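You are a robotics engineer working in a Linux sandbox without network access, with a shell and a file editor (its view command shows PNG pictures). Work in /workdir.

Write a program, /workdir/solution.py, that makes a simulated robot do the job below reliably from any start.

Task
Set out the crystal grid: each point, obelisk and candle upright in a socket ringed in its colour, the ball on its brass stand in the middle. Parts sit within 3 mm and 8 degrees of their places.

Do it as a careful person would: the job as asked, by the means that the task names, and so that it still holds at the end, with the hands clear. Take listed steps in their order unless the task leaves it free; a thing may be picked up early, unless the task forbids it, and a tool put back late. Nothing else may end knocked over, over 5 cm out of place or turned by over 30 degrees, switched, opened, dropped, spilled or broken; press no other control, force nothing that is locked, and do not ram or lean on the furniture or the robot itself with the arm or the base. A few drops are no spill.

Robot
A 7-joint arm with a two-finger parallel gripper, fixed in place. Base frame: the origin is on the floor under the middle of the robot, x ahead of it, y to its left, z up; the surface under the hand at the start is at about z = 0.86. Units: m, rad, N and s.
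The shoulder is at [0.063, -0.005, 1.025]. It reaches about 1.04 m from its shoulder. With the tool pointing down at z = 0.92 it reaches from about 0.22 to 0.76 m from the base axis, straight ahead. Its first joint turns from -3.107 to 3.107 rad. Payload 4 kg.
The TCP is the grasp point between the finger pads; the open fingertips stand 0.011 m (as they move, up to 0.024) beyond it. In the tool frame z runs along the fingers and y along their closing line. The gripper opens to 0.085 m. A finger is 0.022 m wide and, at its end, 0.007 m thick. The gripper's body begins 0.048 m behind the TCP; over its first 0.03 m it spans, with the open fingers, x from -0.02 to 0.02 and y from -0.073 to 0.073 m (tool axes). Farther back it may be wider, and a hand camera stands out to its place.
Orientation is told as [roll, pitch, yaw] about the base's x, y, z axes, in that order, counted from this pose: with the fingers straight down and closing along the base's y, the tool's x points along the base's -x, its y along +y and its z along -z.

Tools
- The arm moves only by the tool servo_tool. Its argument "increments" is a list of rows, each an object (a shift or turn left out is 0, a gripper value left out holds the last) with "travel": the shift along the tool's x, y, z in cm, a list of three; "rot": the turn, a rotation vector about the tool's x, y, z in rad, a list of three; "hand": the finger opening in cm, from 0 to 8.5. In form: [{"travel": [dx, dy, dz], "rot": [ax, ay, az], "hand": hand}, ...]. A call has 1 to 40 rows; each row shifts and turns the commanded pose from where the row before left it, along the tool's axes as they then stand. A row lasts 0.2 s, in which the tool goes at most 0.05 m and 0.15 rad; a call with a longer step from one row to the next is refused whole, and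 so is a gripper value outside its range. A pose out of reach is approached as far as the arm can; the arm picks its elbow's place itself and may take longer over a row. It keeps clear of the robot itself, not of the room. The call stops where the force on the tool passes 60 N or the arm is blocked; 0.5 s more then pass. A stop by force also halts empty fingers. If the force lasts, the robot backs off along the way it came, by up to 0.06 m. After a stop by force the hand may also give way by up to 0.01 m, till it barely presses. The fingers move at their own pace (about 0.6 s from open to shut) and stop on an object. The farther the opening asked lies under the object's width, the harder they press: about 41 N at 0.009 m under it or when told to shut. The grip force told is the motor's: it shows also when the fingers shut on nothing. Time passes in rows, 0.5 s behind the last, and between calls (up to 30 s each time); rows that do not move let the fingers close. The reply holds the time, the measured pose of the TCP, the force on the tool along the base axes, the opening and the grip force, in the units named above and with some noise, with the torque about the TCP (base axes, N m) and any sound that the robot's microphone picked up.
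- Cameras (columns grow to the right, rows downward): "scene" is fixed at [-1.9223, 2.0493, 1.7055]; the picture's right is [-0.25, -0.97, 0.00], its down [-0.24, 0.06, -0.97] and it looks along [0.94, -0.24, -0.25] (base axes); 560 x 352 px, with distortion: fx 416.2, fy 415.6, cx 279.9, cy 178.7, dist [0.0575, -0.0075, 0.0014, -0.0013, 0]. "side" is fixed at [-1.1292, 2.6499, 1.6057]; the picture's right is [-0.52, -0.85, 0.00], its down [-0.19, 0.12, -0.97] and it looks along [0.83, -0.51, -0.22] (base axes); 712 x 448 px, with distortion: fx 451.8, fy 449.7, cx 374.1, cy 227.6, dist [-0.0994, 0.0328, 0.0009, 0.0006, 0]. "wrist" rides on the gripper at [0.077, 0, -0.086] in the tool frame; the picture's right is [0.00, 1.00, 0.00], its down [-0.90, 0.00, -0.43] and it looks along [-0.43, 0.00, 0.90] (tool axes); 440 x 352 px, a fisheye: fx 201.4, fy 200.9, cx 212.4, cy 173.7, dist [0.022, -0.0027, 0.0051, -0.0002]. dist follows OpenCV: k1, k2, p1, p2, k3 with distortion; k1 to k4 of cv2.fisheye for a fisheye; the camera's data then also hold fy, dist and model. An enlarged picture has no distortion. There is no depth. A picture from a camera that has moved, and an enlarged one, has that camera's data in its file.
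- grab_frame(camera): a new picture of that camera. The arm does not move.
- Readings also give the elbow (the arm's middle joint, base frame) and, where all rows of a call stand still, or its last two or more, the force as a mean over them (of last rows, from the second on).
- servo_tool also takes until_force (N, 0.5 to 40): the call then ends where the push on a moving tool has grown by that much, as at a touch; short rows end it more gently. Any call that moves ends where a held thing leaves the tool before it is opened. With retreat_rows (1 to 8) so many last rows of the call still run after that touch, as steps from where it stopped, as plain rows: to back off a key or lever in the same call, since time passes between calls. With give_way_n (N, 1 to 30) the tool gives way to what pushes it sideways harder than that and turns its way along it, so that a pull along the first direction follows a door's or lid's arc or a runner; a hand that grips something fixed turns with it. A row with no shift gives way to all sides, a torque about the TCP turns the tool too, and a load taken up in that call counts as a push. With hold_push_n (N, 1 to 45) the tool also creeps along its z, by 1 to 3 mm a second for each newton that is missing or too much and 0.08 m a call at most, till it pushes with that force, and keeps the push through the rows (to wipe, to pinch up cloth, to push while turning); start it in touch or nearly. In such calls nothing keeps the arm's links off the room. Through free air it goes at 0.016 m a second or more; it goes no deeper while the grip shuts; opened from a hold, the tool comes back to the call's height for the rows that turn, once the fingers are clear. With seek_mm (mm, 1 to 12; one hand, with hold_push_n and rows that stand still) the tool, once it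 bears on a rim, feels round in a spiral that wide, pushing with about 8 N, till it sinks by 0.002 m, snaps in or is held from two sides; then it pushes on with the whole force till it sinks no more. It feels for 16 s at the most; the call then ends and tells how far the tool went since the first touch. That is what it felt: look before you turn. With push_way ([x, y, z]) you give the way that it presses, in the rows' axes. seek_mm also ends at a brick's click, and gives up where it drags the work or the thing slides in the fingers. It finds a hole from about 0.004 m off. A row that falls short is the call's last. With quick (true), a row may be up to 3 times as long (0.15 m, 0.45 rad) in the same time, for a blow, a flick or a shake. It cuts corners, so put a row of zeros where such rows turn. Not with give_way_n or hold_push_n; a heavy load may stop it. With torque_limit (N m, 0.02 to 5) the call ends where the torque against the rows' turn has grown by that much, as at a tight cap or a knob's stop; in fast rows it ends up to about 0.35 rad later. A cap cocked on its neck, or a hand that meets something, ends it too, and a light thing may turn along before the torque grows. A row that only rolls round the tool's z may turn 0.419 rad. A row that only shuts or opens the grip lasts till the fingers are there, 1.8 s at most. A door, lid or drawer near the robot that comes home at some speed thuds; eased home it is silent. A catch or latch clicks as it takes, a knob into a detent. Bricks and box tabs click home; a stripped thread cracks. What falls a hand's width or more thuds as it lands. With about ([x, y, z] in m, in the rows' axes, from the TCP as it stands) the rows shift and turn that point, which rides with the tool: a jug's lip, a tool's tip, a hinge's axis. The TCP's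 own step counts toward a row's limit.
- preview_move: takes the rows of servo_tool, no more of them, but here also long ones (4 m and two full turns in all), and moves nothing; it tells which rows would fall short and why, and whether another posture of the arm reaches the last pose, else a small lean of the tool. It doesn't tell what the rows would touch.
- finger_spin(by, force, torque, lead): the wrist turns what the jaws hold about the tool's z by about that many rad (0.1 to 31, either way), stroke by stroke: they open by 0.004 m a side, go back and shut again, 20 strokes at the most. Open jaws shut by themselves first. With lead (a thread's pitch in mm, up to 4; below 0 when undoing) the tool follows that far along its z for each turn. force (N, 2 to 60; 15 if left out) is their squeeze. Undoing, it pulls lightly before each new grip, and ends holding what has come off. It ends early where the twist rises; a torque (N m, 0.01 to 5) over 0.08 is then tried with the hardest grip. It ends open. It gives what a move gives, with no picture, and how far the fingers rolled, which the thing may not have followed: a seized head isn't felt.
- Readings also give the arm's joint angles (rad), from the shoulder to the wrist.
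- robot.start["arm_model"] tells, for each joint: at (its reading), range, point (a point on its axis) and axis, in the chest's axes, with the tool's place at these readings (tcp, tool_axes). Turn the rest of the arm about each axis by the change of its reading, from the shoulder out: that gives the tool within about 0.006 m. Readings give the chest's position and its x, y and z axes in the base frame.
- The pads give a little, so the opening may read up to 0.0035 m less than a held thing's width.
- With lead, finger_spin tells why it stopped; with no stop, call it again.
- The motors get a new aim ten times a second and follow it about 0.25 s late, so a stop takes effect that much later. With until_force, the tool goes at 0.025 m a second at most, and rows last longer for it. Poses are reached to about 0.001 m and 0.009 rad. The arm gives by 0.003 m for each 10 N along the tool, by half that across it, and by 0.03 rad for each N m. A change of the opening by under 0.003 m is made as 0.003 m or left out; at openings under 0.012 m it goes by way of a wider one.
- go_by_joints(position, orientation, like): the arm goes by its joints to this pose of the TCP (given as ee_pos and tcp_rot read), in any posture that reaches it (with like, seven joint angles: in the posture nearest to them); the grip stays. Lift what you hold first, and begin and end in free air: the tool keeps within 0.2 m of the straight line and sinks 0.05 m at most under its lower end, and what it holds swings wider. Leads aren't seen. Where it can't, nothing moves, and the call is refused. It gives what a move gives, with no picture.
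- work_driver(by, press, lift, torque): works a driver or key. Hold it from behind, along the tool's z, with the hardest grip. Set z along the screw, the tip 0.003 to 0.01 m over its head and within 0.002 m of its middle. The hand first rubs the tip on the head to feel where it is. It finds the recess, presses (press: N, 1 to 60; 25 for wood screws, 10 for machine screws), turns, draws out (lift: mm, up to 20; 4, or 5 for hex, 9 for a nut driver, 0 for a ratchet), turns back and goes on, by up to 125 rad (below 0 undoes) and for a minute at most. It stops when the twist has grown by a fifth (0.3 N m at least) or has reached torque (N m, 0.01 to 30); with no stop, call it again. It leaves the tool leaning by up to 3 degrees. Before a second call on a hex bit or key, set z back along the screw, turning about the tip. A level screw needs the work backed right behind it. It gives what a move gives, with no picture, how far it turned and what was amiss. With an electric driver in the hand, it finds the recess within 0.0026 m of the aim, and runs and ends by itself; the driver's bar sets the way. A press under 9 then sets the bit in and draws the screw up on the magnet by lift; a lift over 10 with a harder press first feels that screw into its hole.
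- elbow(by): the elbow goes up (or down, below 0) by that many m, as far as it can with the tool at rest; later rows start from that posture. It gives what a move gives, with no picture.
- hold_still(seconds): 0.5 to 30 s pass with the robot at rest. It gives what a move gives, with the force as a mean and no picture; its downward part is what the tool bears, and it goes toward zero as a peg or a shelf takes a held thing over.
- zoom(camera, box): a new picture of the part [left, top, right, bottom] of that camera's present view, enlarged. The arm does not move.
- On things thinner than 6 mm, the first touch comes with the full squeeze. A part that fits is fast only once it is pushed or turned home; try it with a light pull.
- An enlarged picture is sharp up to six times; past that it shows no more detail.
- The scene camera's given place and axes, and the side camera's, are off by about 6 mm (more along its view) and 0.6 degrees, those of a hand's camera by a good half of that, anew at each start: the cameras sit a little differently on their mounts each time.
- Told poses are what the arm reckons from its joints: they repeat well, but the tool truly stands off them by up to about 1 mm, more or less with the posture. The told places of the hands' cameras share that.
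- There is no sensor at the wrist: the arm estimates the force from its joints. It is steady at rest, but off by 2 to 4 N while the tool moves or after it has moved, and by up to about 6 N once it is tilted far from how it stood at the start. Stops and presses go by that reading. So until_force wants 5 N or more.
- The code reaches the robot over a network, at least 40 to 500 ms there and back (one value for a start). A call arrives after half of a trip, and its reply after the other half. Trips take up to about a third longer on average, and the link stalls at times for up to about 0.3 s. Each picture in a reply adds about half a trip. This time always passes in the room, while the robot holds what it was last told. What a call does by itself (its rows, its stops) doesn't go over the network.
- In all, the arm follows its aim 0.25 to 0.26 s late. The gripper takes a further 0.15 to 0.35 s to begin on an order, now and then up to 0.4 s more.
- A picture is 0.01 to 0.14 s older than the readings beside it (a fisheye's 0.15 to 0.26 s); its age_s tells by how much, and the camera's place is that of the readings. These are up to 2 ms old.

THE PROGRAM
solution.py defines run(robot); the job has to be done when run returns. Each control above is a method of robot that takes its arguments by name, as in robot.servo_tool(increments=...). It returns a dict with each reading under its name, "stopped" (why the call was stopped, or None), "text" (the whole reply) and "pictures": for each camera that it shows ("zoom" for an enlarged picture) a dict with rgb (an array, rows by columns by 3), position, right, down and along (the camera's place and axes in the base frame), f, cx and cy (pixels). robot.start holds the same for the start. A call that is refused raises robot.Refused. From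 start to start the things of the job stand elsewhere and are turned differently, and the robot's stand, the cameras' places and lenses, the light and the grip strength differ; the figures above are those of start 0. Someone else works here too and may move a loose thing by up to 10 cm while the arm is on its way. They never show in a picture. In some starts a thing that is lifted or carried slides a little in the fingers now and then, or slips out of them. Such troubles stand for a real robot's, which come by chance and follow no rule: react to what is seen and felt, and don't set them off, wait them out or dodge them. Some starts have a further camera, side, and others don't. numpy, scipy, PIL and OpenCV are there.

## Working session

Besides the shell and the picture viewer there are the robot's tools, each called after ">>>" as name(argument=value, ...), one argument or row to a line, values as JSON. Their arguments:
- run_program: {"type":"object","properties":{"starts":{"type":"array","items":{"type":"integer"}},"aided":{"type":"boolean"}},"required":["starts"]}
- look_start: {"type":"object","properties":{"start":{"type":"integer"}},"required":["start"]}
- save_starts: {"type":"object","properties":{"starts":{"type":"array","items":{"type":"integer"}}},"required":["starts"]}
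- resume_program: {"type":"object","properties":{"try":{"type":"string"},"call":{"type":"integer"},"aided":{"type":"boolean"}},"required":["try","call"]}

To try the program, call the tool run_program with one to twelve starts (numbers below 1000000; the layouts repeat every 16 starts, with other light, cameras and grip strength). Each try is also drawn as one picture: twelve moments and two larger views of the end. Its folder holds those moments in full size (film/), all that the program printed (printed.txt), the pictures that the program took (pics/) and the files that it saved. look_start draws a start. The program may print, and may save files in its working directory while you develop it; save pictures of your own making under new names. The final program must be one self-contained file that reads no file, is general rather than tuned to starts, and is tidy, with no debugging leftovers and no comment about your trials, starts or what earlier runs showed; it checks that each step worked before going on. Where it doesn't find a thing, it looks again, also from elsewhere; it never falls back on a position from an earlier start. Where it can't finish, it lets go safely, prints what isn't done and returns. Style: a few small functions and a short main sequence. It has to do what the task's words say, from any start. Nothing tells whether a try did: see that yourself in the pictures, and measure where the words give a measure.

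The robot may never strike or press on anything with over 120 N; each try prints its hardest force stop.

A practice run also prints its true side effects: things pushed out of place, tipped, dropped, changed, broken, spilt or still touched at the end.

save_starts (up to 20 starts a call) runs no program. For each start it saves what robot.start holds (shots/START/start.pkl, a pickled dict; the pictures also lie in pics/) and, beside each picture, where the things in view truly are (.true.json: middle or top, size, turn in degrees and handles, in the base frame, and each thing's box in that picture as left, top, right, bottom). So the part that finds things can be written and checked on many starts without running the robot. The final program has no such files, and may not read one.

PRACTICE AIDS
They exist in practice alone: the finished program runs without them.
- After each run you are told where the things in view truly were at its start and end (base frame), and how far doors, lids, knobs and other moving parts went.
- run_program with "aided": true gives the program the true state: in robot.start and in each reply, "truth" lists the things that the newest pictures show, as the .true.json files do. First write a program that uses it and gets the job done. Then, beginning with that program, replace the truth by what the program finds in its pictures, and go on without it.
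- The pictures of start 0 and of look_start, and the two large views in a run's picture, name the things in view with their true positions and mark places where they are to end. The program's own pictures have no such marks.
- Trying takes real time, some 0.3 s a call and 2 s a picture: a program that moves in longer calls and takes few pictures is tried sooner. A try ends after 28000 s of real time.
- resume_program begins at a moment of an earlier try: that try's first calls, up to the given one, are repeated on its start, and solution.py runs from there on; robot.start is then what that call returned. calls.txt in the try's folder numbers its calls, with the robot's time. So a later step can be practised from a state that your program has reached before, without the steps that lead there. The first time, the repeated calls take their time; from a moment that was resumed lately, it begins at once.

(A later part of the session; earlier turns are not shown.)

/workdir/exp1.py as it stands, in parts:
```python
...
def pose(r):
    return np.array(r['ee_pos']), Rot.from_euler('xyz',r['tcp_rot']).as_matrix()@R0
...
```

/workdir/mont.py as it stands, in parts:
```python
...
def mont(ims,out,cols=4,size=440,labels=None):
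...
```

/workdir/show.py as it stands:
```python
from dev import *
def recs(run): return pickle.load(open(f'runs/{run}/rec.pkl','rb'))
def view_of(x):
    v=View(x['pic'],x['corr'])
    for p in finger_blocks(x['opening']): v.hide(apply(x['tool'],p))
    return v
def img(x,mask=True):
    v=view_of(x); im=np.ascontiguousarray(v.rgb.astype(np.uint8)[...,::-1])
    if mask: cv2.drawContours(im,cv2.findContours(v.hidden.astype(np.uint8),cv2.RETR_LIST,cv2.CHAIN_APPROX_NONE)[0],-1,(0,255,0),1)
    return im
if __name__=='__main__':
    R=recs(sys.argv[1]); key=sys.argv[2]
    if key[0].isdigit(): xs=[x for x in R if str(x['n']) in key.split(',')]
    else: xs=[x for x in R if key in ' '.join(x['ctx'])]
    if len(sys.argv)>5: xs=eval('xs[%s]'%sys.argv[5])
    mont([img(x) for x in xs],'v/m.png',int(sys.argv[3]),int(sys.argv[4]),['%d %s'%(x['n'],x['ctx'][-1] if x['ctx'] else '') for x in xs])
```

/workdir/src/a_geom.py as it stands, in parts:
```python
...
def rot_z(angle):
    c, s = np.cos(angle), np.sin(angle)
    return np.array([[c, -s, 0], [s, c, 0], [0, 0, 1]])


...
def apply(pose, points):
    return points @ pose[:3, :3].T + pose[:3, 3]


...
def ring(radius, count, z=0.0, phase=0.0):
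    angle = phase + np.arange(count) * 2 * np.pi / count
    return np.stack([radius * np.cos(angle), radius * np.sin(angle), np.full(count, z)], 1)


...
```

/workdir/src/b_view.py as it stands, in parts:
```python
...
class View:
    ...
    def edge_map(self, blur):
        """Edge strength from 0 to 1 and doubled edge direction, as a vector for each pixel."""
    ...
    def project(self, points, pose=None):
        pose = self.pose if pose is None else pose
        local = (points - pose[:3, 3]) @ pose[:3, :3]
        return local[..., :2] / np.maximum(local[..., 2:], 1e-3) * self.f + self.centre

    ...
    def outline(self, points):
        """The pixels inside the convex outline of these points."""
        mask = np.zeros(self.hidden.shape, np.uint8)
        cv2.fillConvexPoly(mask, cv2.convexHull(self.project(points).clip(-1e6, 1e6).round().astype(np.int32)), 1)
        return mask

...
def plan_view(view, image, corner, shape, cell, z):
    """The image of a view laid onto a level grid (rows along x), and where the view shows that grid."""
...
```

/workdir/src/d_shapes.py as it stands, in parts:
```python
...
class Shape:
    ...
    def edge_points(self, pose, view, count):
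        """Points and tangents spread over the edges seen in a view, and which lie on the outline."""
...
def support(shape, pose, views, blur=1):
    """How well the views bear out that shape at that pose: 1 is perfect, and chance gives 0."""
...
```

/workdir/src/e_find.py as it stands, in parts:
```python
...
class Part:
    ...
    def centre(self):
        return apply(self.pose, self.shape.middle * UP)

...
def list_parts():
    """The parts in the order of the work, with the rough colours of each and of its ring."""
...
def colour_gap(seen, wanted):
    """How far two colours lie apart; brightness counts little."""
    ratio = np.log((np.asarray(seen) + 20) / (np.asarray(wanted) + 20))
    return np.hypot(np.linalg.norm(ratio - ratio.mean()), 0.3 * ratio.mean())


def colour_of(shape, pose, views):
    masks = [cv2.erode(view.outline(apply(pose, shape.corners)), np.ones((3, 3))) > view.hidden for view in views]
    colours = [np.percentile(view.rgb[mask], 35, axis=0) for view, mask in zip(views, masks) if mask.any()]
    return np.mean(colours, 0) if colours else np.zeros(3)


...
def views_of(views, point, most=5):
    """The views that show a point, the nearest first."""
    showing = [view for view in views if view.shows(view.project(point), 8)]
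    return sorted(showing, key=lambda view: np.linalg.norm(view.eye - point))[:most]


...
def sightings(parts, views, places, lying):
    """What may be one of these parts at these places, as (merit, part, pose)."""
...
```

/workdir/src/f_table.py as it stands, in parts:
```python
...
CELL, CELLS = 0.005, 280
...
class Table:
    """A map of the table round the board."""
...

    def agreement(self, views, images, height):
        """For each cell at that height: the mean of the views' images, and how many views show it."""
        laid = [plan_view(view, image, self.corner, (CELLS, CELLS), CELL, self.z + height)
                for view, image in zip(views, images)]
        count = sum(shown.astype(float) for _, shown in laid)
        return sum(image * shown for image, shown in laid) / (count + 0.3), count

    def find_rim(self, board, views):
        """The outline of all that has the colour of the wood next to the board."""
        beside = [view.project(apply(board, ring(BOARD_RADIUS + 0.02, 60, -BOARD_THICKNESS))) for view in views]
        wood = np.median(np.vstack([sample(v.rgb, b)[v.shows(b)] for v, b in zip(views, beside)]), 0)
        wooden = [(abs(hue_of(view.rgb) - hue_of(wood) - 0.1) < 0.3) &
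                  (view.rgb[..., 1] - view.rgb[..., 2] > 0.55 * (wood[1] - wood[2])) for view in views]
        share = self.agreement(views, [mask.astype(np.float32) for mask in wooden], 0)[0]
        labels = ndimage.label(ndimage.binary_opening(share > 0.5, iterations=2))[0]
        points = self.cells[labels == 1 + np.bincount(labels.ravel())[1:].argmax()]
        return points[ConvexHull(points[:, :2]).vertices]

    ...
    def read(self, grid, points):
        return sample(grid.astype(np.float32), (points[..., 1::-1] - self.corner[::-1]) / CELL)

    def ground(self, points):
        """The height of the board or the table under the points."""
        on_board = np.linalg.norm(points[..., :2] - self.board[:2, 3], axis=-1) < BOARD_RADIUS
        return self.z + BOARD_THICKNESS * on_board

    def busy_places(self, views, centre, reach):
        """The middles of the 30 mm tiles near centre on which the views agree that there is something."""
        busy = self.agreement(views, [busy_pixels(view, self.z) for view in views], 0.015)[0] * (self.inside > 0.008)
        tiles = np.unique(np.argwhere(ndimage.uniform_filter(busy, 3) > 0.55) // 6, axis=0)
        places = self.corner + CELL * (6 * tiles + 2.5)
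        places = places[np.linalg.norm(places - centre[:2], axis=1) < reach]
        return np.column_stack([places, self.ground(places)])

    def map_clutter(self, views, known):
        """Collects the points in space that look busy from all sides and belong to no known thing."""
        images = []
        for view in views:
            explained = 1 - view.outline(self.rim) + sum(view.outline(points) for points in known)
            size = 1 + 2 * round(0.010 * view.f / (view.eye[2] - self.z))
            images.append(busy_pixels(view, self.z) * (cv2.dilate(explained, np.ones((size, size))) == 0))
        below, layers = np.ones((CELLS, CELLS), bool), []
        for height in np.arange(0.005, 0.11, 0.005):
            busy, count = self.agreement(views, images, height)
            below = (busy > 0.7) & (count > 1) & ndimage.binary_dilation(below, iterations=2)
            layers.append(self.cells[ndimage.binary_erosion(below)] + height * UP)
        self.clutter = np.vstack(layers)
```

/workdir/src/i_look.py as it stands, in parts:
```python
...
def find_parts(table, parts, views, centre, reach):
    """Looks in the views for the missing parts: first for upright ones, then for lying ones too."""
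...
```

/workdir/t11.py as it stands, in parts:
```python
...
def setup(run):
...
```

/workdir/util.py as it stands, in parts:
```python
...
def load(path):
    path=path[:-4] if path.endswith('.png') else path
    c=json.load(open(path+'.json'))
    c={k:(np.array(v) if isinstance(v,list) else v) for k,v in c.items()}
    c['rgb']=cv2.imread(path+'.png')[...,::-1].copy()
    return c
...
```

```bash
cd /workdir && ls runs runs/009_start7 runs/009_start7/film shots/* | head -120; cat dev.py mont.py; sed -n 1,60p runs/009_start0/log.txt | cut -c1-220
```

```text
runs:
002_start0
003_start0
004_start0
005_start2
005_start6
005_start7
006_start0
006_start1
006_start10
006_start3
006_start4
006_start5
006_start6
006_start7
007_start1
007_start3
008_start3
009_start0
009_start2
009_start4
009_start5
009_start6
009_start7
010_start5

runs/009_start7:
calls.txt
film
film.png
log.txt
pics
printed.txt
rec.pkl
solution.py

runs/009_start7/film:
00_0s.png
01_32s.png
02_63s.png
03_89s.png
04_142s.png
05_190s.png
06_253s.png
07_323s.png
08_403s.png
09_503s.png
10_655s.png
11_795s.png

shots/0:
pics
start.pkl

shots/1:
pics
start.pkl

shots/10:
pics
start.pkl

shots/11:
pics
start.pkl

shots/12:
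pics
start.pkl

shots/13:
pics
start.pkl

shots/14:
pics
start.pkl

shots/15:
pics
start.pkl

shots/2:
pics
start.pkl

shots/3:
pics
start.pkl

shots/4:
pics
start.pkl

shots/5:
pics
start.pkl

shots/6:
pics
start.pkl

shots/7:
pics
start.pkl

shots/8:
pics
start.pkl

shots/9:
pics
start.pkl
import glob
for f in sorted(glob.glob('/workdir/src/[a-z]_*.py')):
    exec(compile(open(f).read(),f,'exec'))
import pickle,time,sys
from mont import mont
np.set_printoptions(precision=4,suppress=True,linewidth=160)
import sys,cv2,numpy as np
def mont(ims,out,cols=4,size=440,labels=None):
    t=[]
    for i,im in enumerate(ims):
        if isinstance(im,str): 
            name=im; im=cv2.imread(im)
        else: name=''
        s=size/max(im.shape[:2]); im=cv2.resize(im,None,fx=s,fy=s,interpolation=cv2.INTER_CUBIC if s>1 else cv2.INTER_AREA)
        c=np.zeros((size,size,3),np.uint8); c[:im.shape[0],:im.shape[1]]=im[:size,:size]
        l=labels[i] if labels else name.split('/')[-1][:-4]
        cv2.putText(c,l,(3,14),0,0.45,(0,0,0),3); cv2.putText(c,l,(3,14),0,0.45,(0,255,255),1)
        t.append(c)
    while len(t)%cols: t.append(np.zeros_like(t[0]))
    cv2.imwrite(out,np.vstack([np.hstack(t[i:i+cols]) for i in range(0,len(t),cols)]))
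if __name__=='__main__':
    mont(sys.argv[4:],sys.argv[1],int(sys.argv[2]),int(sys.argv[3]))
> find_board
  #1 go_by_joints 
  #2 t9 servo n1   p [ 442.9  235.6 1150.4] err [-0.48 -0.02  0.4 ] F [-1.5 -0.9 -2.6] open 85.1 g 0.1 q1 0.58 
  #3 t10 servo n3 8.5  p [ 442.9  235.6 1150.5] err [-0.48 -0.02  0.5 ] F [-1.4 -0.8 -2.6] open 85.1 g 0.1 q1 0.58 
  #4 zoom {'camera': 'wrist', 'box': [20, 10, 230, 205]}
  #5 zoom {'camera': 'wrist', 'box': [107, 0, 317, 205]}
  #6 zoom {'camera': 'wrist', 'box': [195, 10, 405, 205]}
< find_board 0.8s [389.41 234.45 875.47] r[ 0.    0.   41.97]
> study_board
  #7 t14 servo n8   p [375.4 225.6 985.3] err [-0.49  0.23  0.53] F [-0.6 -0.4 -0.7] open 85.1 g 0.1 q1 0.59 
  #8 zoom {'camera': 'wrist', 'box': [137, 114, 287, 264]}
  #9 t18 servo n17   p [ 364.3  255.7 1079.5] err [ 0.07 -0.52 -0.12] F [ 0.7  0.8 -1.6] open 85.1 g 0.1 q1 0.71 
  #10 zoom {'camera': 'wrist', 'box': [137, 39, 287, 189]}
  #11 t21 servo n15   p [ 379.1  201.5 1071.5] err [-0.72  0.37  0.35] F [-0.7 -0.5 -1.4] open 85.1 g 0.0 q1 0.53 
  #12 zoom {'camera': 'wrist', 'box': [136, 39, 286, 189]}
  #13 t30 servo n40   p [426.2 223.7 998.2] err [-0.24 -0.47 -0.08] F [-0.7  0.8  0.9] open 85.1 g 0.0 q1 0.34 
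  #14 t34 servo n18   p [437.  232.8 979.1] err [-0.66  0.51 -0.52] F [-0.4 -2.2 -0.4] open 85.1 g 0.1 q1 0.25 
  #15 zoom {'camera': 'wrist', 'box': [136, 40, 286, 190]}
  #16 t38 servo n15   p [411.5 170.6 975.8] err [-0.25  0.84 -0.28] F [ 1.5 -1.5 -1.1] open 85.1 g 0.0 q1 0.11 
  #17 zoom {'camera': 'wrist', 'box': [137, 40, 287, 190]}
< study_board 1.1s [386.14 236.31 879.38] r[ 0.    0.   41.82] corr [-1.2   1.63 -2.89] r[-0.25 -0.45  0.05]
  #18 t43 servo n16 8.5  p [ 423.8  264.5 1150.4] err [-0.6   0.46  0.4 ] F [ 1.1 -0.4 -0.9] open 85.1 g 0.1 q1 0.57 
  #19 zoom {'camera': 'wrist', 'box': [20, 10, 230, 205]}
  #20 zoom {'camera': 'wrist', 'box': [107, 0, 317, 205]}
  #21 zoom {'camera': 'wrist', 'box': [195, 10, 405, 205]}
  #22 t47 servo n18 8.5  p [ 464.  -121.2 1065.5] err [-0.74  0.51 -0.4 ] F [ 0.3  0.4 -0.3] open 85.1 g 0.1 q1 0.00 
  #23 zoom {'camera': 'wrist', 'box': [141, 0, 341, 200]}
  #24 t49 servo n5 8.5  p [ 566.8  -90.6 1061.1] err [ 0.17  0.17 -0.76] F [-0.4 -1.1 -2.8] open 85.1 g 0.0 q1 0.02 
  #25 zoom {'camera': 'wrist', 'box': [115, 13, 315, 213]}
  #26 t51 servo n6 8.5  p [ 662.9  -16.1 1056.3] err [-0.61  1.9  -1.19] F [ 0.6 -0.5 -1.9] open 85.1 g 0.0 q1 0.10 
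  #27 zoom {'camera': 'wrist', 'box': [116, 12, 316, 212]}
  #28 t53 servo n8 8.5  p [ 688.4  154.6 1055.4] err [-1.    0.94 -0.15] F [-0.4 -0.1 -0.5] open 85.1 g 0.0 q1 0.33 
  #29 zoom {'camera': 'wrist', 'box': [115, 13, 315, 213]}
  #30 t55 servo n6 8.5  p [ 592.3   82.4 1060.4] err [-0.7   0.37 -0.2 ] F [-1.6  0.3  0.8] open 85.1 g 0.2 q1 0.28 
  #31 zoom {'camera': 'wrist', 'box': [115, 13, 315, 213]}
  #32 t57 servo n6 8.5  p [ 496.5   10.4 1065.6] err [-0.31  0.82 -0.54] F [-1.2 -1.  -1.9] open 85.1 g 0.1 q1 0.21 
  #33 zoom {'camera': 'wrist', 'box': [115, 13, 315, 213]}
  #34 t59 servo n6 8.5  p [ 400.4  -64.  1071.1] err [-0.34  0.51 -0.56] F [ 0.1 -1.2 -0.5] open 85.1 g 0.1 q1 0.11 
  #35 zoom {'camera': 'wrist', 'box': [115, 13, 315, 213]}
  #36 t60 servo n6 8.5  p [ 322.6   37.2 1072.6] err [-0.69 -0.28 -0.93] F [ 0.5 -0.3 -0.8] open 85.1 g 0.0 q1 0.28 
  #37 zoom {'camera': 'wrist', 'box': [114, 12, 314, 212]}
  #38 t62 servo n6 8.5  p [ 425.6  111.9 1068.5] err [-0.43  0.59 -0.9 ] F [-1.7 -0.4 -0.4] open 85.1 g 0.1 q1 0.35 
  #39 zoom {'camera': 'wrist', 'box': [115, 13, 315, 213]}
  #40 t64 servo n6 8.5  p [ 520.7  183.7 1062.2] err [-0.96  1.07 -0.62] F [ 0.5 -1.1 -1.7] open 85.1 g 0.1 q1 0.43 
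  #41 zoom {'camera': 'wrist', 'box': [116, 12, 316, 212]}
  #42 t66 servo n6 8.5  p [ 617.1  253.8 1056.5] err [-0.9   0.26 -0.58] F [-0.9 -0.4 -1.3] open 85.1 g 0.0 q1 0.46 
  #43 zoom {'camera': 'wrist', 'box': [115, 13, 315, 213]}
  #44 t68 servo n6 8.5  p [ 713.5  324.6 1051.5] err [-0.86  0.47 -0.8 ] F [-0.3 -1.5 -1.7] open 85.1 g 0.1 q1 0.47 
  #45 zoom {'camera': 'wrist', 'box': [115, 13, 315, 213]}
  #46 t70 servo n6 8.5  p [ 641.2  424.5 1052.8] err [-1.36  1.09  0.13] F [ 0.2  0.5 -1.6] open 85.1 g 0.1 q1 0.64 
  #47 zoom {'camera': 'wrist', 'box': [115, 13, 315, 213]}
  #48 t72 servo n6 8.5  p [ 545.   353.7 1056.8] err [-0.87  0.35 -0.83] F [-0.5  0.4 -1. ] open 85.1 g 0.3 q1 0.63 
  #49 zoom {'camera': 'wrist', 'box': [115, 13, 315, 213]}
  #50 t74 servo n6 8.5  p [ 448.4  283.5 1063.2] err [-0.76  0.23 -0.44] F [-1.2 -1.7 -1.2] open 85.1 g 0.1 q1 0.62 
  #51 zoom {'camera': 'wrist', 'box': [115, 13, 315, 213]}
  #52 t75 servo n6 8.5  p [ 352.6  213.3 1070.2] err [-0.42 -0.31 -0.45] F [ 0.3 -0.9 -2.5] open 85.1 g 0.1 q1 0.61 
  #53 zoom {'camera': 'wrist', 'box': [114, 13, 314, 213]}
  #54 t77 servo n5 8.5  p [ 264.   149.1 1072.9] err [-0.22 -0.04 -0.63] F [ 0.3 -0.4  0.1] open 85.1 g 0.0 q1 0.59 
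  #55 zoom {'camera': 'wrist', 'box': [114, 27, 314, 227]}
  #56 t79 servo n7 8.5  p [ 175.   239.4 1072.8] err [-0.74 -0.04 -0.73] F [-0.1 -1.5  0.3] open 85.1 g 0.1 q1 0.80 
```

View /workdir/runs/009_start4/film.png

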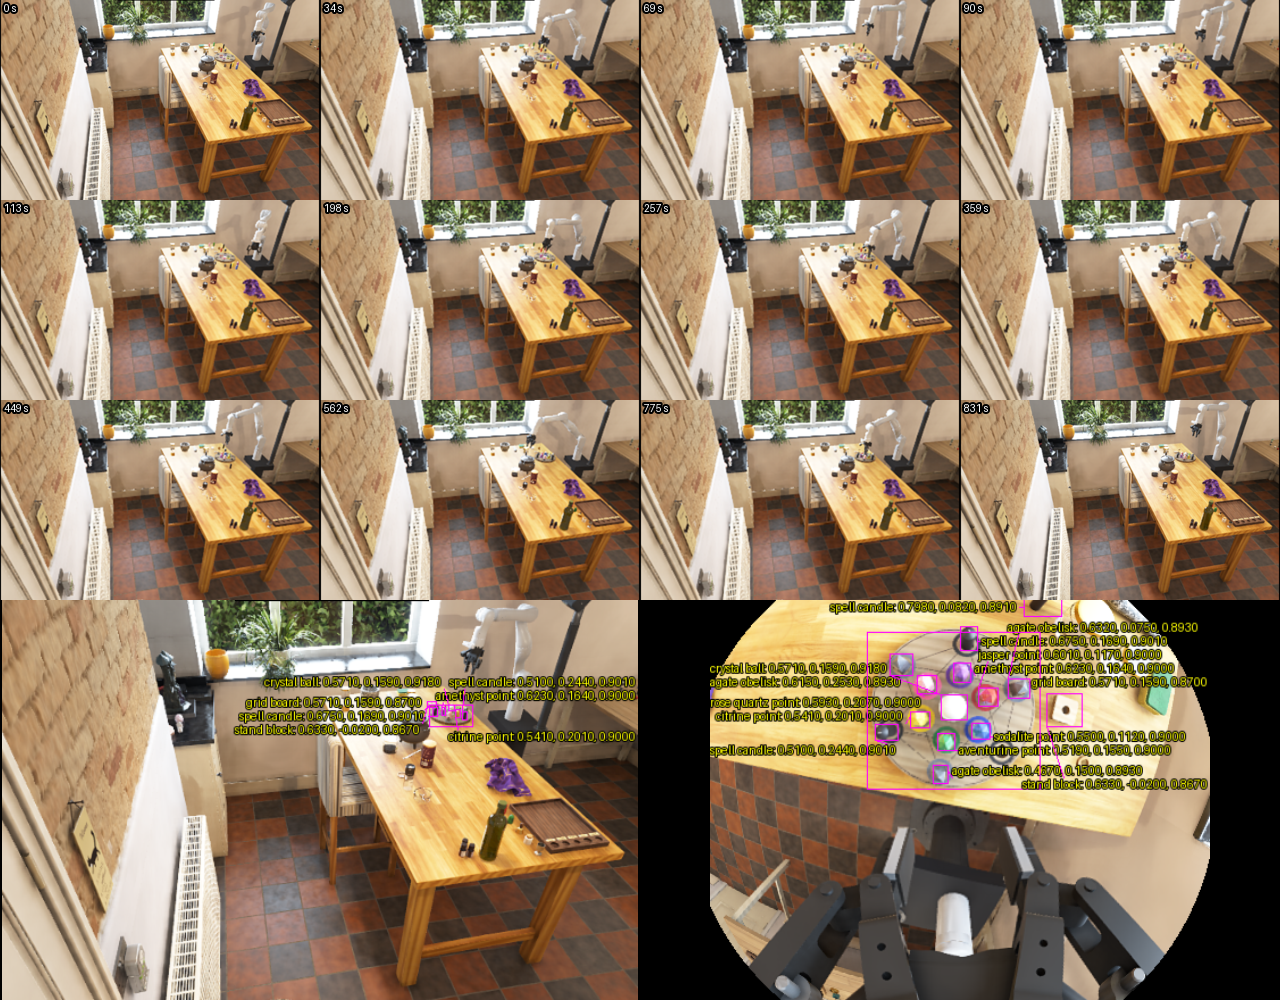

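```bash
cd /workdir && python - <<'E'
import pickle,json,glob
for s in range(16):
    T={}
    for f in glob.glob(f'shots/{s}/pics/*.true.json'):
        d=json.load(open(f))
        d=d if isinstance(d,list) else d.get('things',d)
        for t in d: T[t['name']]=t
    if s==0: print(T)
    print(s,[(n,[round(x,3) for x in t['centre']],[round(x,3) for x in t['size']],t.get('tilt')) for n,t in T.items() if not any(k in n for k in('point','obelisk','candle','ball','stand')) or (t.get('tilt') or 0)>10][:12])
E
```

```text
{'amethyst point': {'name': 'amethyst point', 'centre': [0.365, 0.489, 0.89], 'size': [0.02, 0.023, 0.06], 'yaw': -30.0, 'tilt': 0, 'foot_top_z': [0.86, 0.92], 'box': [425, 198, 429, 207]}, 'rose quartz point': {'name': 'rose quartz point', 'centre': [0.462, 0.078, 0.89], 'size': [0.02, 0.023, 0.06], 'yaw': 34.0, 'tilt': 0, 'foot_top_z': [0.86, 0.92], 'box': [469, 190, 474, 198]}, 'citrine point': {'name': 'citrine point', 'centre': [0.315, 0.393, 0.89], 'size': [0.02, 0.023, 0.06], 'yaw': -89.0, 'tilt': 0, 'foot_top_z': [0.86, 0.92], 'box': [442, 199, 446, 208]}, 'aventurine point': {'name': 'aventurine point', 'centre': [0.563, 0.069, 0.89], 'size': [0.02, 0.023, 0.06], 'yaw': 96.0, 'tilt': 0, 'foot_top_z': [0.86, 0.92], 'box': [461, 186, 464, 194]}, 'sodalite point': {'name': 'sodalite point', 'centre': [0.334, 0.526, 0.89], 'size': [0.02, 0.023, 0.06], 'yaw': 66.0, 'tilt': 0, 'foot_top_z': [0.86, 0.92], 'box': [421, 199, 426, 209]}, 'jasper point': {'name': 'jasper point', 'centre': [0.416, 0.047, 0.89], 'size': [0.02, 0.023, 0.06], 'yaw': 62.0, 'tilt': 0, 'foot_top_z': [0.86, 0.92], 'box': [478, 192, 482, 200]}, 'agate obelisk': {'name': 'agate obelisk', 'centre': [0.129, 0.374, 0.883], 'size': [0.02, 0.02, 0.046], 'yaw': 49.0, 'tilt': 0, 'foot_top_z':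 [0.86, 0.906], 'box': [464, 210, 468, 218]}, 'spell candle': {'name': 'spell candle', 'centre': [0.597, 0.009, 0.891], 'size': [0.02, 0.02, 0.063], 'yaw': 58.0, 'tilt': 0, 'foot_top_z': [0.86, 0.923], 'box': [465, 184, 469, 193]}, 'ball stand': {'name': 'ball stand', 'centre': [0.633, 0.065, 0.876], 'size': [0.028, 0.028, 0.033], 'yaw': -59.0, 'tilt': 0, 'foot_top_z': [0.86, 0.893]}, 'crystal ball': {'name': 'crystal ball', 'centre': [0.545, -0.115, 0.878], 'size': [0.036, 0.036, 0.036], 'yaw': 126.0, 'tilt': 0, 'foot_top_z': [0.86, 0.896], 'box': [484, 189, 490, 194]}, 'grid board': {'name': 'grid board', 'centre': [0.387, 0.236, 0.87], 'size': [0.258, 0.258, 0.02], 'yaw': -48.0, 'tilt': 0, 'foot_top_z': [0.86, 0.88], 'box': [437, 194, 480, 209]}, 'stand block': {'name': 'stand block', 'centre': [0.541, 0.126, 0.867], 'size': [0.044, 0.044, 0.014], 'yaw': -48.0, 'tilt': 0, 'foot_top_z': [0.86, 0.874]}}
0 [('grid board', [0.387, 0.236, 0.87], [0.258, 0.258, 0.02], 0)]
1 [('grid board', [0.563, 0.043, 0.87], [0.258, 0.258, 0.02], 0)]
2 [('grid board', [0.522, 0.278, 0.87], [0.258, 0.258, 0.02], 0)]
3 [('grid board', [0.559, -0.011, 0.87], [0.258, 0.258, 0.02], 0)]
4 [('grid board', [0.576, 0.161, 0.87], [0.258, 0.258, 0.02], 0)]
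5 [('grid board', [0.618, 0.205, 0.87], [0.258, 0.258, 0.02], 0)]
6 [('cork ring', [0.576, -0.16, 0.864], [0.03, 0.03, 0.008], 0)]
7 [('ball stand', [0.556, -0.072, 0.874], [0.028, 0.028, 0.033], 89), ('grid board', [0.592, 0.109, 0.87], [0.258, 0.258, 0.02], 0)]
8 [('cork ring', [0.546, -0.213, 0.864], [0.03, 0.03, 0.008], 0)]
9 [('cork ring', [0.54, -0.189, 0.864], [0.03, 0.03, 0.008], 0)]
10 [('cork ring', [0.63, -0.17, 0.864], [0.03, 0.03, 0.008], 0), ('grid board', [0.656, 0.086, 0.87], [0.258, 0.258, 0.02], 0)]
11 [('grid board', [0.62, 0.078, 0.87], [0.258, 0.258, 0.02], 0)]
12 [('cork ring', [0.164, -0.519, 0.864], [0.03, 0.03, 0.008], 0), ('grid board', [0.368, -0.36, 0.87], [0.258, 0.258, 0.02], 0)]
13 [('cork ring', [0.528, -0.263, 0.864], [0.03, 0.03, 0.008], 0)]
14 [('cork ring', [0.542, -0.016, 0.864], [0.03, 0.03, 0.008], 0)]
15 []
```

```bash
cd /workdir && grep -c go_by_joints runs/00[79]*/log.txt; grep -h "TEXT" runs/009_start0/log.txt runs/009_start4/log.txt | cut -c1-420 | head -12; python - <<'E'
import pickle,json,glob
for s in range(16):
    T={}
    for f in glob.glob(f'shots/{s}/pics/*.true.json'):
        d=json.load(open(f))
        d=d if isinstance(d,list) else d.get('things',d)
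        for t in d: T[t['name']]=t
    print(s,[(n,t['centre'],t['tilt']) for n,t in T.items() if any(k in n for k in('stand','ball','cork'))])
for r in sorted(glob.glob('runs/00[79]*')):
    R=pickle.load(open(r+'/rec.pkl','rb')); T={}
    for x in R[:45]:
        for t in x['truth'] or []: T.setdefault(t['name'],t)
    print(r,[(n,t['centre'],t['tilt']) for n,t in T.items() if any(k in n for k in('stand','ball','cork'))])
print(T.keys())
E
```

```text
runs/007_start1/log.txt:1
runs/007_start3/log.txt:1
runs/009_start0/log.txt:1
runs/009_start2/log.txt:1
runs/009_start4/log.txt:1
runs/009_start5/log.txt:1
runs/009_start6/log.txt:1
runs/009_start7/log.txt:1
     TEXT stopped in row 4: the held thing left the tool; the commanded pose is now the measured one
     TEXT stopped in row 4: the held thing left the tool; the commanded pose is now the measured one
     TEXT mean force: [-2.09, -1.83, 6.43] | the tool went since the first touch: [-0.0012, -0.0029, 0.0002] | stopped in row 2: it sank and bears again, or is held from two sides; the commanded pose is now the measured one
     TEXT mean force: [0.82, -0.58, 6.08] | the tool went since the first touch: [-0.0025, -0.0011, 0.0002] | stopped in row 2: it sank and bears again, or is held from two sides; the commanded pose is now the measured one
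     TEXT mean force: [2.08, 0.19, 5.13] | the tool went since the first touch: [-0.0038, -0.0013, 0.0001] | stopped in row 2: it sank and bears again, or is held from two sides; the commanded pose is now the measured one
     TEXT mean force: [1.52, 0.39, 6.89] | the tool went since the first touch: [-0.0024, -0.0012, 0.0002] | stopped in row 2: it sank and bears again, or is held from two sides; the commanded pose is now the measured one
0 [('ball stand', [0.633, 0.065, 0.876], 0), ('crystal ball', [0.545, -0.115, 0.878], 0), ('stand block', [0.541, 0.126, 0.867], 0)]
1 [('ball stand', [0.789, -0.018, 0.876], 0), ('crystal ball', [0.49, -0.311, 0.878], 0), ('stand block', [0.608, -0.141, 0.867], 0)]
2 [('ball stand', [0.622, -0.032, 0.876], 0), ('crystal ball', [0.441, 0.074, 0.878], 0)]
3 [('crystal ball', [0.429, -0.284, 0.878], 0)]
4 [('ball stand', [0.56, -0.118, 0.876], 0), ('crystal ball', [0.647, -0.124, 0.878], 0)]
5 [('ball stand', [0.584, 0.014, 0.876], 0), ('crystal ball', [0.671, -0.212, 0.878], 0), ('stand block', [0.66, 0.02, 0.867], 0)]
6 [('ball stand', [0.65, -0.148, 0.876], 0), ('crystal ball', [0.532, -0.095, 0.878], 0), ('cork ring', [0.576, -0.16, 0.864], 0)]
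7 [('ball stand', [0.556, -0.072, 0.874], 89), ('crystal ball', [0.632, -0.225, 0.878], 0)]
8 [('ball stand', [0.591, -0.203, 0.876], 0), ('crystal ball', [0.546, -0.342, 0.878], 0), ('cork ring', [0.546, -0.213, 0.864], 0), ('stand block', [0.625, -0.143, 0.867], 0)]
9 [('ball stand', [0.454, -0.163, 0.876], 0), ('crystal ball', [0.486, -0.249, 0.878], 0), ('cork ring', [0.54, -0.189, 0.864], 0), ('stand block', [0.624, -0.123, 0.867], 0)]
10 [('ball stand', [0.633, -0.093, 0.876], 0), ('crystal ball', [0.749, -0.201, 0.878], 0), ('cork ring', [0.63, -0.17, 0.864], 0)]
11 [('ball stand', [0.504, -0.12, 0.876], 0), ('crystal ball', [0.542, -0.24, 0.878], 0)]
12 [('ball stand', [0.264, -0.6, 0.876], 0), ('crystal ball', [0.077, -0.531, 0.878], 0), ('cork ring', [0.164, -0.519, 0.864], 0)]
13 [('ball stand', [0.474, -0.202, 0.876], 0), ('crystal ball', [0.583, -0.26, 0.878], 0), ('cork ring', [0.528, -0.263, 0.864], 0), ('stand block', [0.612, -0.197, 0.867], 0)]
14 [('ball stand', [0.552, -0.07, 0.876], 0), ('crystal ball', [0.641, -0.121, 0.878], 0), ('cork ring', [0.542, -0.016, 0.864], 0), ('stand block', [0.612, 0.064, 0.867], 0)]
15 [('ball stand', [0.569, -0.266, 0.876], 0), ('crystal ball', [0.654, -0.318, 0.878], 0)]
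runs/007_start1 [('ball stand', [0.789, -0.018, 0.876], 0), ('crystal ball', [0.49, -0.311, 0.878], 0), ('stand block', [0.608, -0.141, 0.867], 0), ('cork ring', [0.529, -0.213, 0.864], 0)]
runs/007_start3 [('crystal ball', [0.429, -0.284, 0.878], 0), ('stand block', [0.583, -0.199, 0.867], 0), ('ball stand', [0.658, -0.227, 0.876], 0), ('cork ring', [0.498, -0.262, 0.864], 0)]
runs/009_start0 [('ball stand', [0.633, 0.065, 0.876], 0), ('crystal ball', [0.545, -0.115, 0.878], 0), ('stand block', [0.541, 0.126, 0.867], 0), ('cork ring', [0.529, 0.021, 0.864], 0)]
runs/009_start2 [('ball stand', [0.622, -0.032, 0.876], 0), ('crystal ball', [0.441, 0.074, 0.878], 0), ('stand block', [0.588, 0.1, 0.867], 0), ('cork ring', [0.519, 0.02, 0.864], 0)]
runs/009_start4 [('ball stand', [0.56, -0.118, 0.876], 0), ('crystal ball', [0.647, -0.124, 0.878], 0), ('stand block', [0.633, -0.02, 0.867], 0), ('cork ring', [0.56, -0.097, 0.864], 0)]
runs/009_start5 [('ball stand', [0.584, 0.014, 0.876], 0), ('crystal ball', [0.671, -0.212, 0.878], 0), ('stand block', [0.66, 0.02, 0.867], 0), ('cork ring', [0.581, -0.051, 0.864], 0)]
runs/009_start6 [('ball stand', [0.65, -0.148, 0.876], 0), ('crystal ball', [0.532, -0.095, 0.878], 0), ('cork ring', [0.576, -0.16, 0.864], 0), ('stand block', [0.648, -0.083, 0.867], 0)]
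runs/009_start7 [('ball stand', [0.556, -0.072, 0.874], 89), ('crystal ball', [0.632, -0.225, 0.878], 0), ('stand block', [0.614, -0.08, 0.867], 0), ('cork ring', [0.537, -0.143, 0.864], 0)]
dict_keys(['amethyst point', 'rose quartz point', 'citrine point', 'aventurine point', 'sodalite point', 'jasper point', 'agate obelisk', 'spell candle', 'ball stand', 'crystal ball', 'grid board', 'stand block', 'cork ring', 'unlabelled jar lid', 'sponge', 'unlabelled jar', 'black salt jar lid', 'black salt jar', 'cauldron handle', 'cauldron lid', 'altar cloth'])
```

```bash
cd /workdir && cp -r src src_v1 && python - <<'E'
import re
s=open('src/f_table.py').read()
i=s.index('    def agreement('); j=s.index('    def find_rim(')
s=s[:i]+'''    def agreement(self, views, images, height, finer=1, doubt=0.3):
        """For each cell at that height, the mean of the images of the views that show it."""
        total = count = 0
        for view, image in zip(views, images):
            laid, shown = plan_view(view, image, self.corner, (finer * CELLS,) * 2, CELL / finer, self.z + height)
            total, count = total + laid.T * shown.T, count + shown.T
        return (total / (count + np.float32(doubt))).T

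'''+s[j:]
s=s.replace("for mask in wooden], 0)[0]","for mask in wooden], 0)").replace("for view in views], 0.015)[0] * (self","for view in views], 0.015) * (self")
i=s.index('    def map_clutter(')
s=s[:i]+'''    def map_clutter(self, views, parts):
        """Collects the points under all edges in space on which the views agree, but for the board and parts."""
        images = []
        for view in views:
            cos, sin = rot_z(2 * np.arctan2(view.pose[1, 0], view.pose[0, 0]))[:2, 0]
            images.append(view.edge_map(2) @ np.float32([[cos, sin], [sin, -cos]]))
        heights = np.arange(0, 0.125, 0.004)
        votes = np.array([np.linalg.norm(self.agreement(views, images, height, 2, 1), axis=2) for height in heights])
        cells = np.argwhere(ndimage.binary_opening(votes.max(0) > 0.45, np.ones((2, 2))))
        tops = np.column_stack([self.corner + CELL / 2 * cells, self.z + heights[votes.argmax(0)][tuple(cells.T)]])
        known = cKDTree(np.vstack([apply(self.board, ring(BOARD_RADIUS, 120))]
                                  + [apply(part.pose, part.shape.skin) for part in parts if part.found])[:, :2])
        tops = tops[(known.query(tops[:, :2])[0] > 0.009) & (self.ground(tops) == self.z)
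                    & (self.read(self.inside, tops) > 0.015)]
        columns = np.vstack([tops - drop * UP for drop in heights])
        self.clutter = CELL * np.unique(np.round(columns[columns[:, 2] > self.z + 0.005] / CELL), axis=0)
'''
open('src/f_table.py','w').write(s)
E
cat > t12.py <<'E'
from t11 import *
ims=[]
for run in sys.argv[1:]:
    R,B,wide,vs=setup(run); T=Table(B,wide+vs); parts=list_parts()
    t0=time.time(); find_parts(T,parts,vs,B[:3,3],0.6); t1=time.time()
    T.map_clutter(vs,parts); print(run,t1-t0,time.time()-t1,len(T.clutter),[(p.name,round(p.merit,2)) if p.found else p.name+' MISSING' for p in parts][-4:])
    pickle.dump((B,T.rim,T.clutter,[(p.pose,p.found) for p in parts]),open(f'runs/{run}/map.pkl','wb'))
    col=np.zeros((2*CELLS,2*CELLS,3),np.float32); cnt=0
    col=T.agreement(vs,[v.rgb for v in vs],0,2,0.01).clip(0,255).astype(np.uint8)[...,::-1].copy()//2
    c=T.clutter[np.argsort(T.clutter[:,2])]
    cm=cv2.applyColorMap(((c[:,2]-T.z)/0.125*255).clip(0,255).astype(np.uint8)[:,None],cv2.COLORMAP_JET)[:,0]
    ij=((c[:,:2]-T.corner)/CELL*2).round().astype(int)
    for (a,b),k in zip(ij,cm): col[a:a+2,b:b+2]=k
    for p in parts:
        if p.found:
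            a,b=((p.centre[:2]-T.corner)/CELL*2).round().astype(int); cv2.circle(col,(b,a),4,(255,255,255),1)
    ims.append(col[::-1,::-1][70:-70,70:-70])
mont(ims,'v/m.png',3,480,sys.argv[1:])
E
python t12.py 009_start0 009_start2 009_start4 009_start5 009_start6 009_start7
```

```text
009_start0 23.183238983154297 7.697023391723633 23942 [('candle', np.float64(0.76)), ('candle', np.float64(0.76)), ('stand', np.float64(0.59)), ('ball', np.float64(0.91))]
009_start2 23.044393062591553 6.249916315078735 19442 [('candle', np.float64(0.83)), ('candle', np.float64(0.79)), ('stand', np.float64(0.58)), ('ball', np.float64(0.88))]
009_start4 19.39638662338257 6.106657028198242 19970 [('candle', np.float64(0.86)), ('candle', np.float64(0.79)), ('stand', np.float64(0.66)), ('ball', np.float64(0.87))]
009_start5 18.88036322593689 6.952270746231079 19799 [('candle', np.float64(0.83)), ('candle', np.float64(0.83)), ('stand', np.float64(0.57)), ('ball', np.float64(0.86))]
009_start6 23.80487632751465 7.604573965072632 31017 [('candle', np.float64(0.86)), ('candle', np.float64(0.83)), ('stand', np.float64(0.63)), ('ball', np.float64(0.9))]
009_start7 49.8588228225708 7.8956544399261475 16652 [('candle', np.float64(0.83)), ('candle', np.float64(0.83)), 'stand MISSING', ('ball', np.float64(0.93))]
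```

View /workdir/v/m.png

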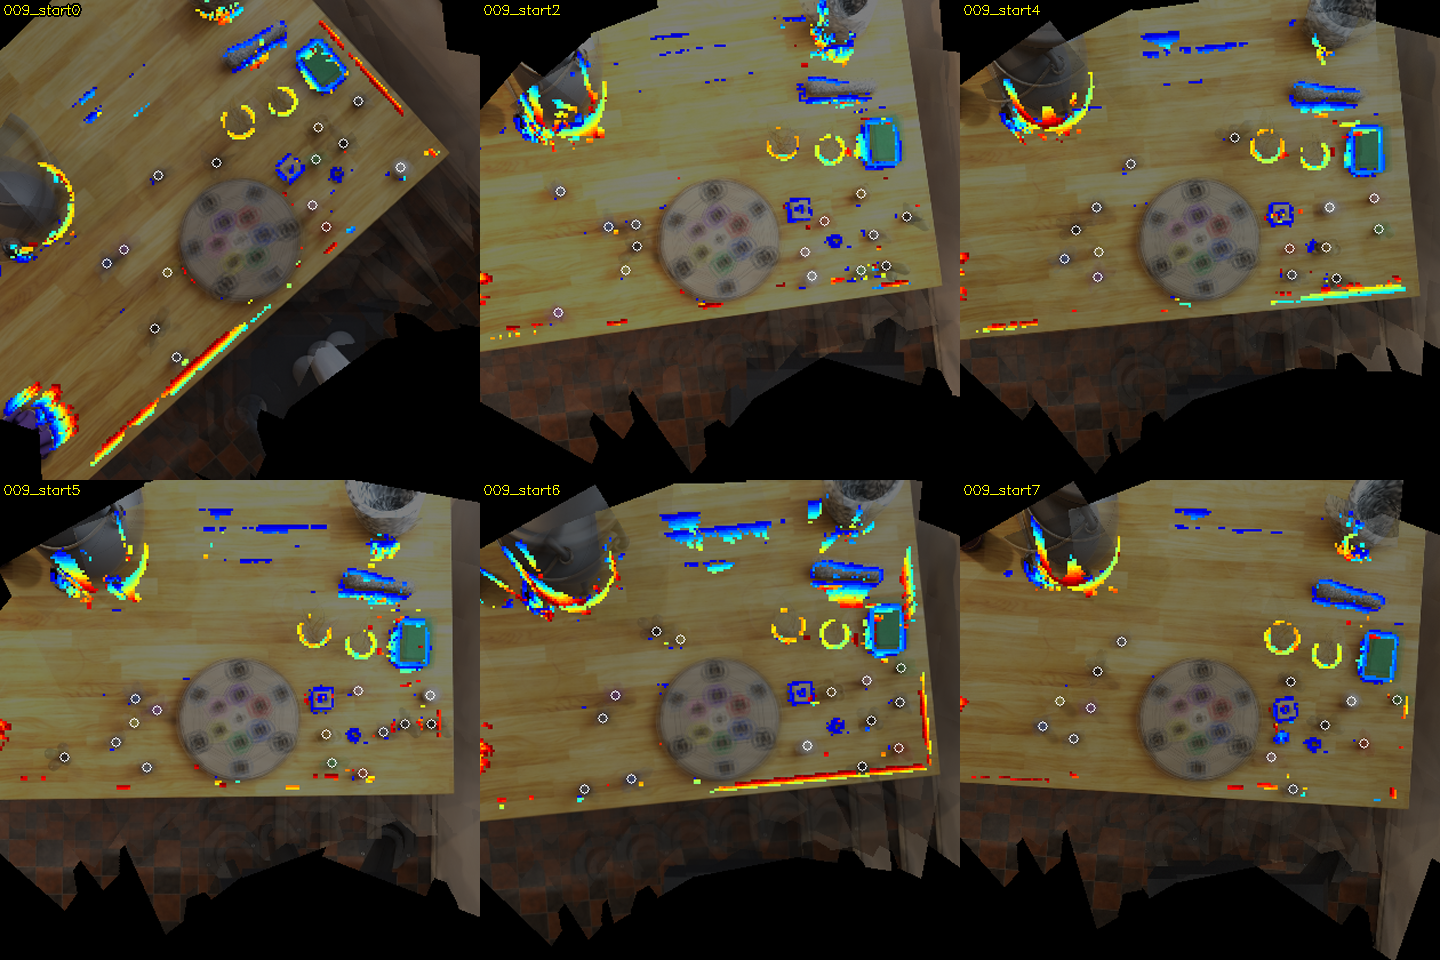

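```bash
cd /workdir && python - <<'E'
s=open('src/f_table.py').read()
i=s.index('    def map_clutter(')
s=s[:i]+'''    def map_clutter(self, views, parts):
        """Collects the points under all edges in space on which the views agree, but for the board and parts."""
        known = [apply(part.pose, part.shape.corners) for part in parts if part.found]
        known.append(apply(self.board, np.vstack([ring(BOARD_RADIUS, 24, z) for z in (0, -BOARD_THICKNESS)])))
        images = []
        for view in views:
            size = 1 + 2 * round(0.005 * view.f / (view.eye[2] - self.z))
            beyond = cv2.dilate(1 - view.outline(self.rim), np.ones((size, size)), iterations=2)
            explained = cv2.dilate(beyond + sum(map(view.outline, known)), np.ones((size, size))) > 0
            cos, sin = rot_z(2 * np.arctan2(view.pose[1, 0], view.pose[0, 0]))[:2, 0]
            images.append(view.edge_map(2) @ np.float32([[cos, sin], [sin, -cos]]) * ~explained[..., None])
        heights = np.arange(0, 0.125, 0.004)
        votes = np.array([np.linalg.norm(self.agreement(views, images, height, 2, 1), axis=2) for height in heights])
        labels = ndimage.label(votes.max(0) > 0.42, np.ones((3, 3)))[0]
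        cells = np.argwhere((labels > 0) & (np.bincount(labels.ravel())[labels] > 9))
        tops = np.column_stack([self.corner + CELL / 2 * cells, self.z + heights[votes.argmax(0)][tuple(cells.T)]])
        columns = np.vstack([tops - drop * UP for drop in heights])
        self.clutter = CELL * np.unique(np.round(columns[columns[:, 2] > self.z + 0.005] / CELL), axis=0)
'''
open('src/f_table.py','w').write(s)
s=open('t12.py').read()
s=s.replace("t0=time.time(); find_parts(T,parts,vs,B[:3,3],0.6); t1=time.time()","""t0=time.time()
    import os
    if os.path.exists(f'runs/{run}/map.pkl'):
        for p,(a,b) in zip(parts,pickle.load(open(f'runs/{run}/map.pkl','rb'))[3]): p.pose,p.found,p.merit=a,b,0
    else: find_parts(T,parts,vs,B[:3,3],0.6)
    t1=time.time()""").replace(",[(p.name,round(p.merit,2)) if p.found else p.name+' MISSING' for p in parts][-4:]","")
open('t12.py','w').write(s)
E
python t12.py 009_start0 009_start2 009_start4 009_start5 009_start6 009_start7
```

```text
009_start0 0.0008952617645263672 9.237556457519531 29411
009_start2 0.00047326087951660156 7.849457502365112 25961
009_start4 0.00041103363037109375 7.843196630477905 23820
009_start5 0.00044918060302734375 7.2116241455078125 24826
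009_start6 0.0004558563232421875 7.552497386932373 33795
009_start7 0.0004401206970214844 7.06813383102417 25596
```

View /workdir/v/m.png

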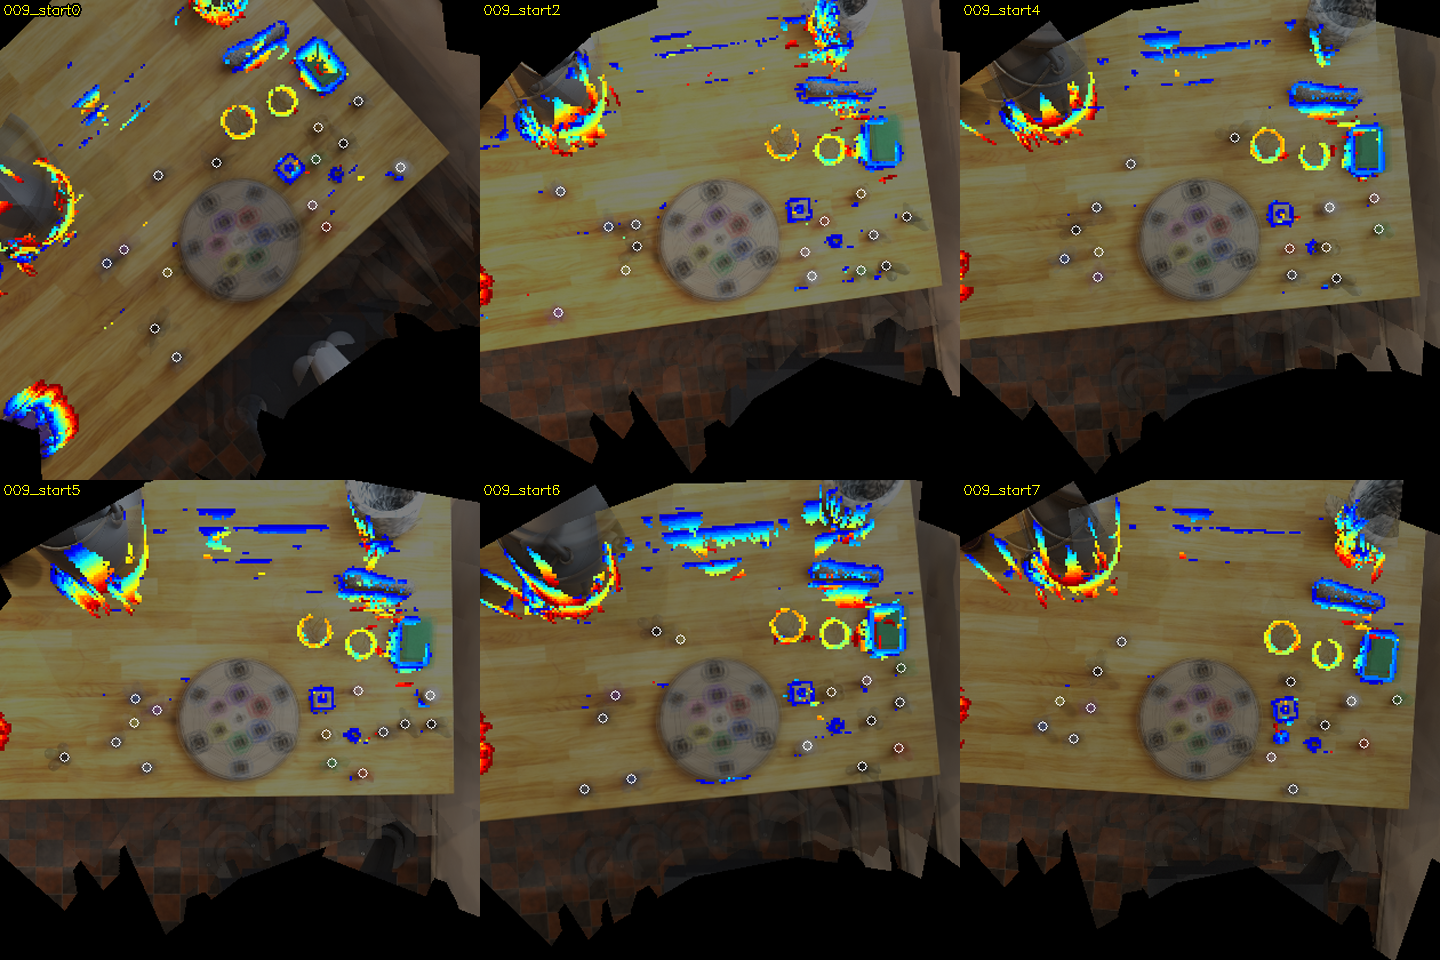

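```bash
cd /workdir && cat > t13.py <<'E'
from t11 import *
R,B,wide,vs=setup('009_start7'); T=Table(B,wide+vs); parts=list_parts()
c=np.array([0.556,-0.072,0.86])
places=T.busy_places(vs,c,0.04); print(places)
ims=[]
for sc,p,pose in sightings([parts[12]],vs,places,True):
    sh=views_of(vs,apply(pose,STAND.middle*UP)); col=colour_of(STAND,pose,sh)
    print(round(sc,2),apply(pose,STAND.middle*UP),pose[:3,2],[round(support(STAND,pose,[v]),2) for v in sh],col,colour_gap(col,p.colour))
sc,p,pose=max(sightings([parts[12]],vs,places,True),key=lambda s:s[0])
for v in views_of(vs,c+0.014*UP,8):
    px=v.project(c+0.014*UP); k=6; h=32
    M=np.array([[k,0,-k*(px[0]-h)],[0,k,-k*(px[1]-h)]]); im=cv2.warpAffine(v.rgb.astype(np.uint8)[...,::-1].copy(),M,(2*h*k,2*h*k),flags=cv2.INTER_CUBIC)
    pts=v.project(STAND.edge_points(pose,v,120)[0])@M[:,:2].T+M[:,2]
    for q in pts: cv2.circle(im,tuple(q.round().astype(int).tolist()),1,(255,0,0),-1)
    ims.append(im)
mont(ims,'v/m.png',4,340)
E
python t13.py
```

```text
[[ 0.5348 -0.0985  0.8601]
 [ 0.5348 -0.0685  0.8601]
 [ 0.5348 -0.0385  0.8601]
 [ 0.5648 -0.0985  0.8601]
 [ 0.5648 -0.0685  0.8601]
 [ 0.5648 -0.0385  0.8601]
 [ 0.5948 -0.0685  0.8601]]
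0.33 [ 0.5536 -0.0722  0.8741] [-0.9916 -0.1297  0.    ] [np.float64(0.37), np.float64(0.36), np.float64(0.38), np.float64(0.33), np.float64(0.61)] [195.8  160.6   81.78] 0.16690391283215966
```

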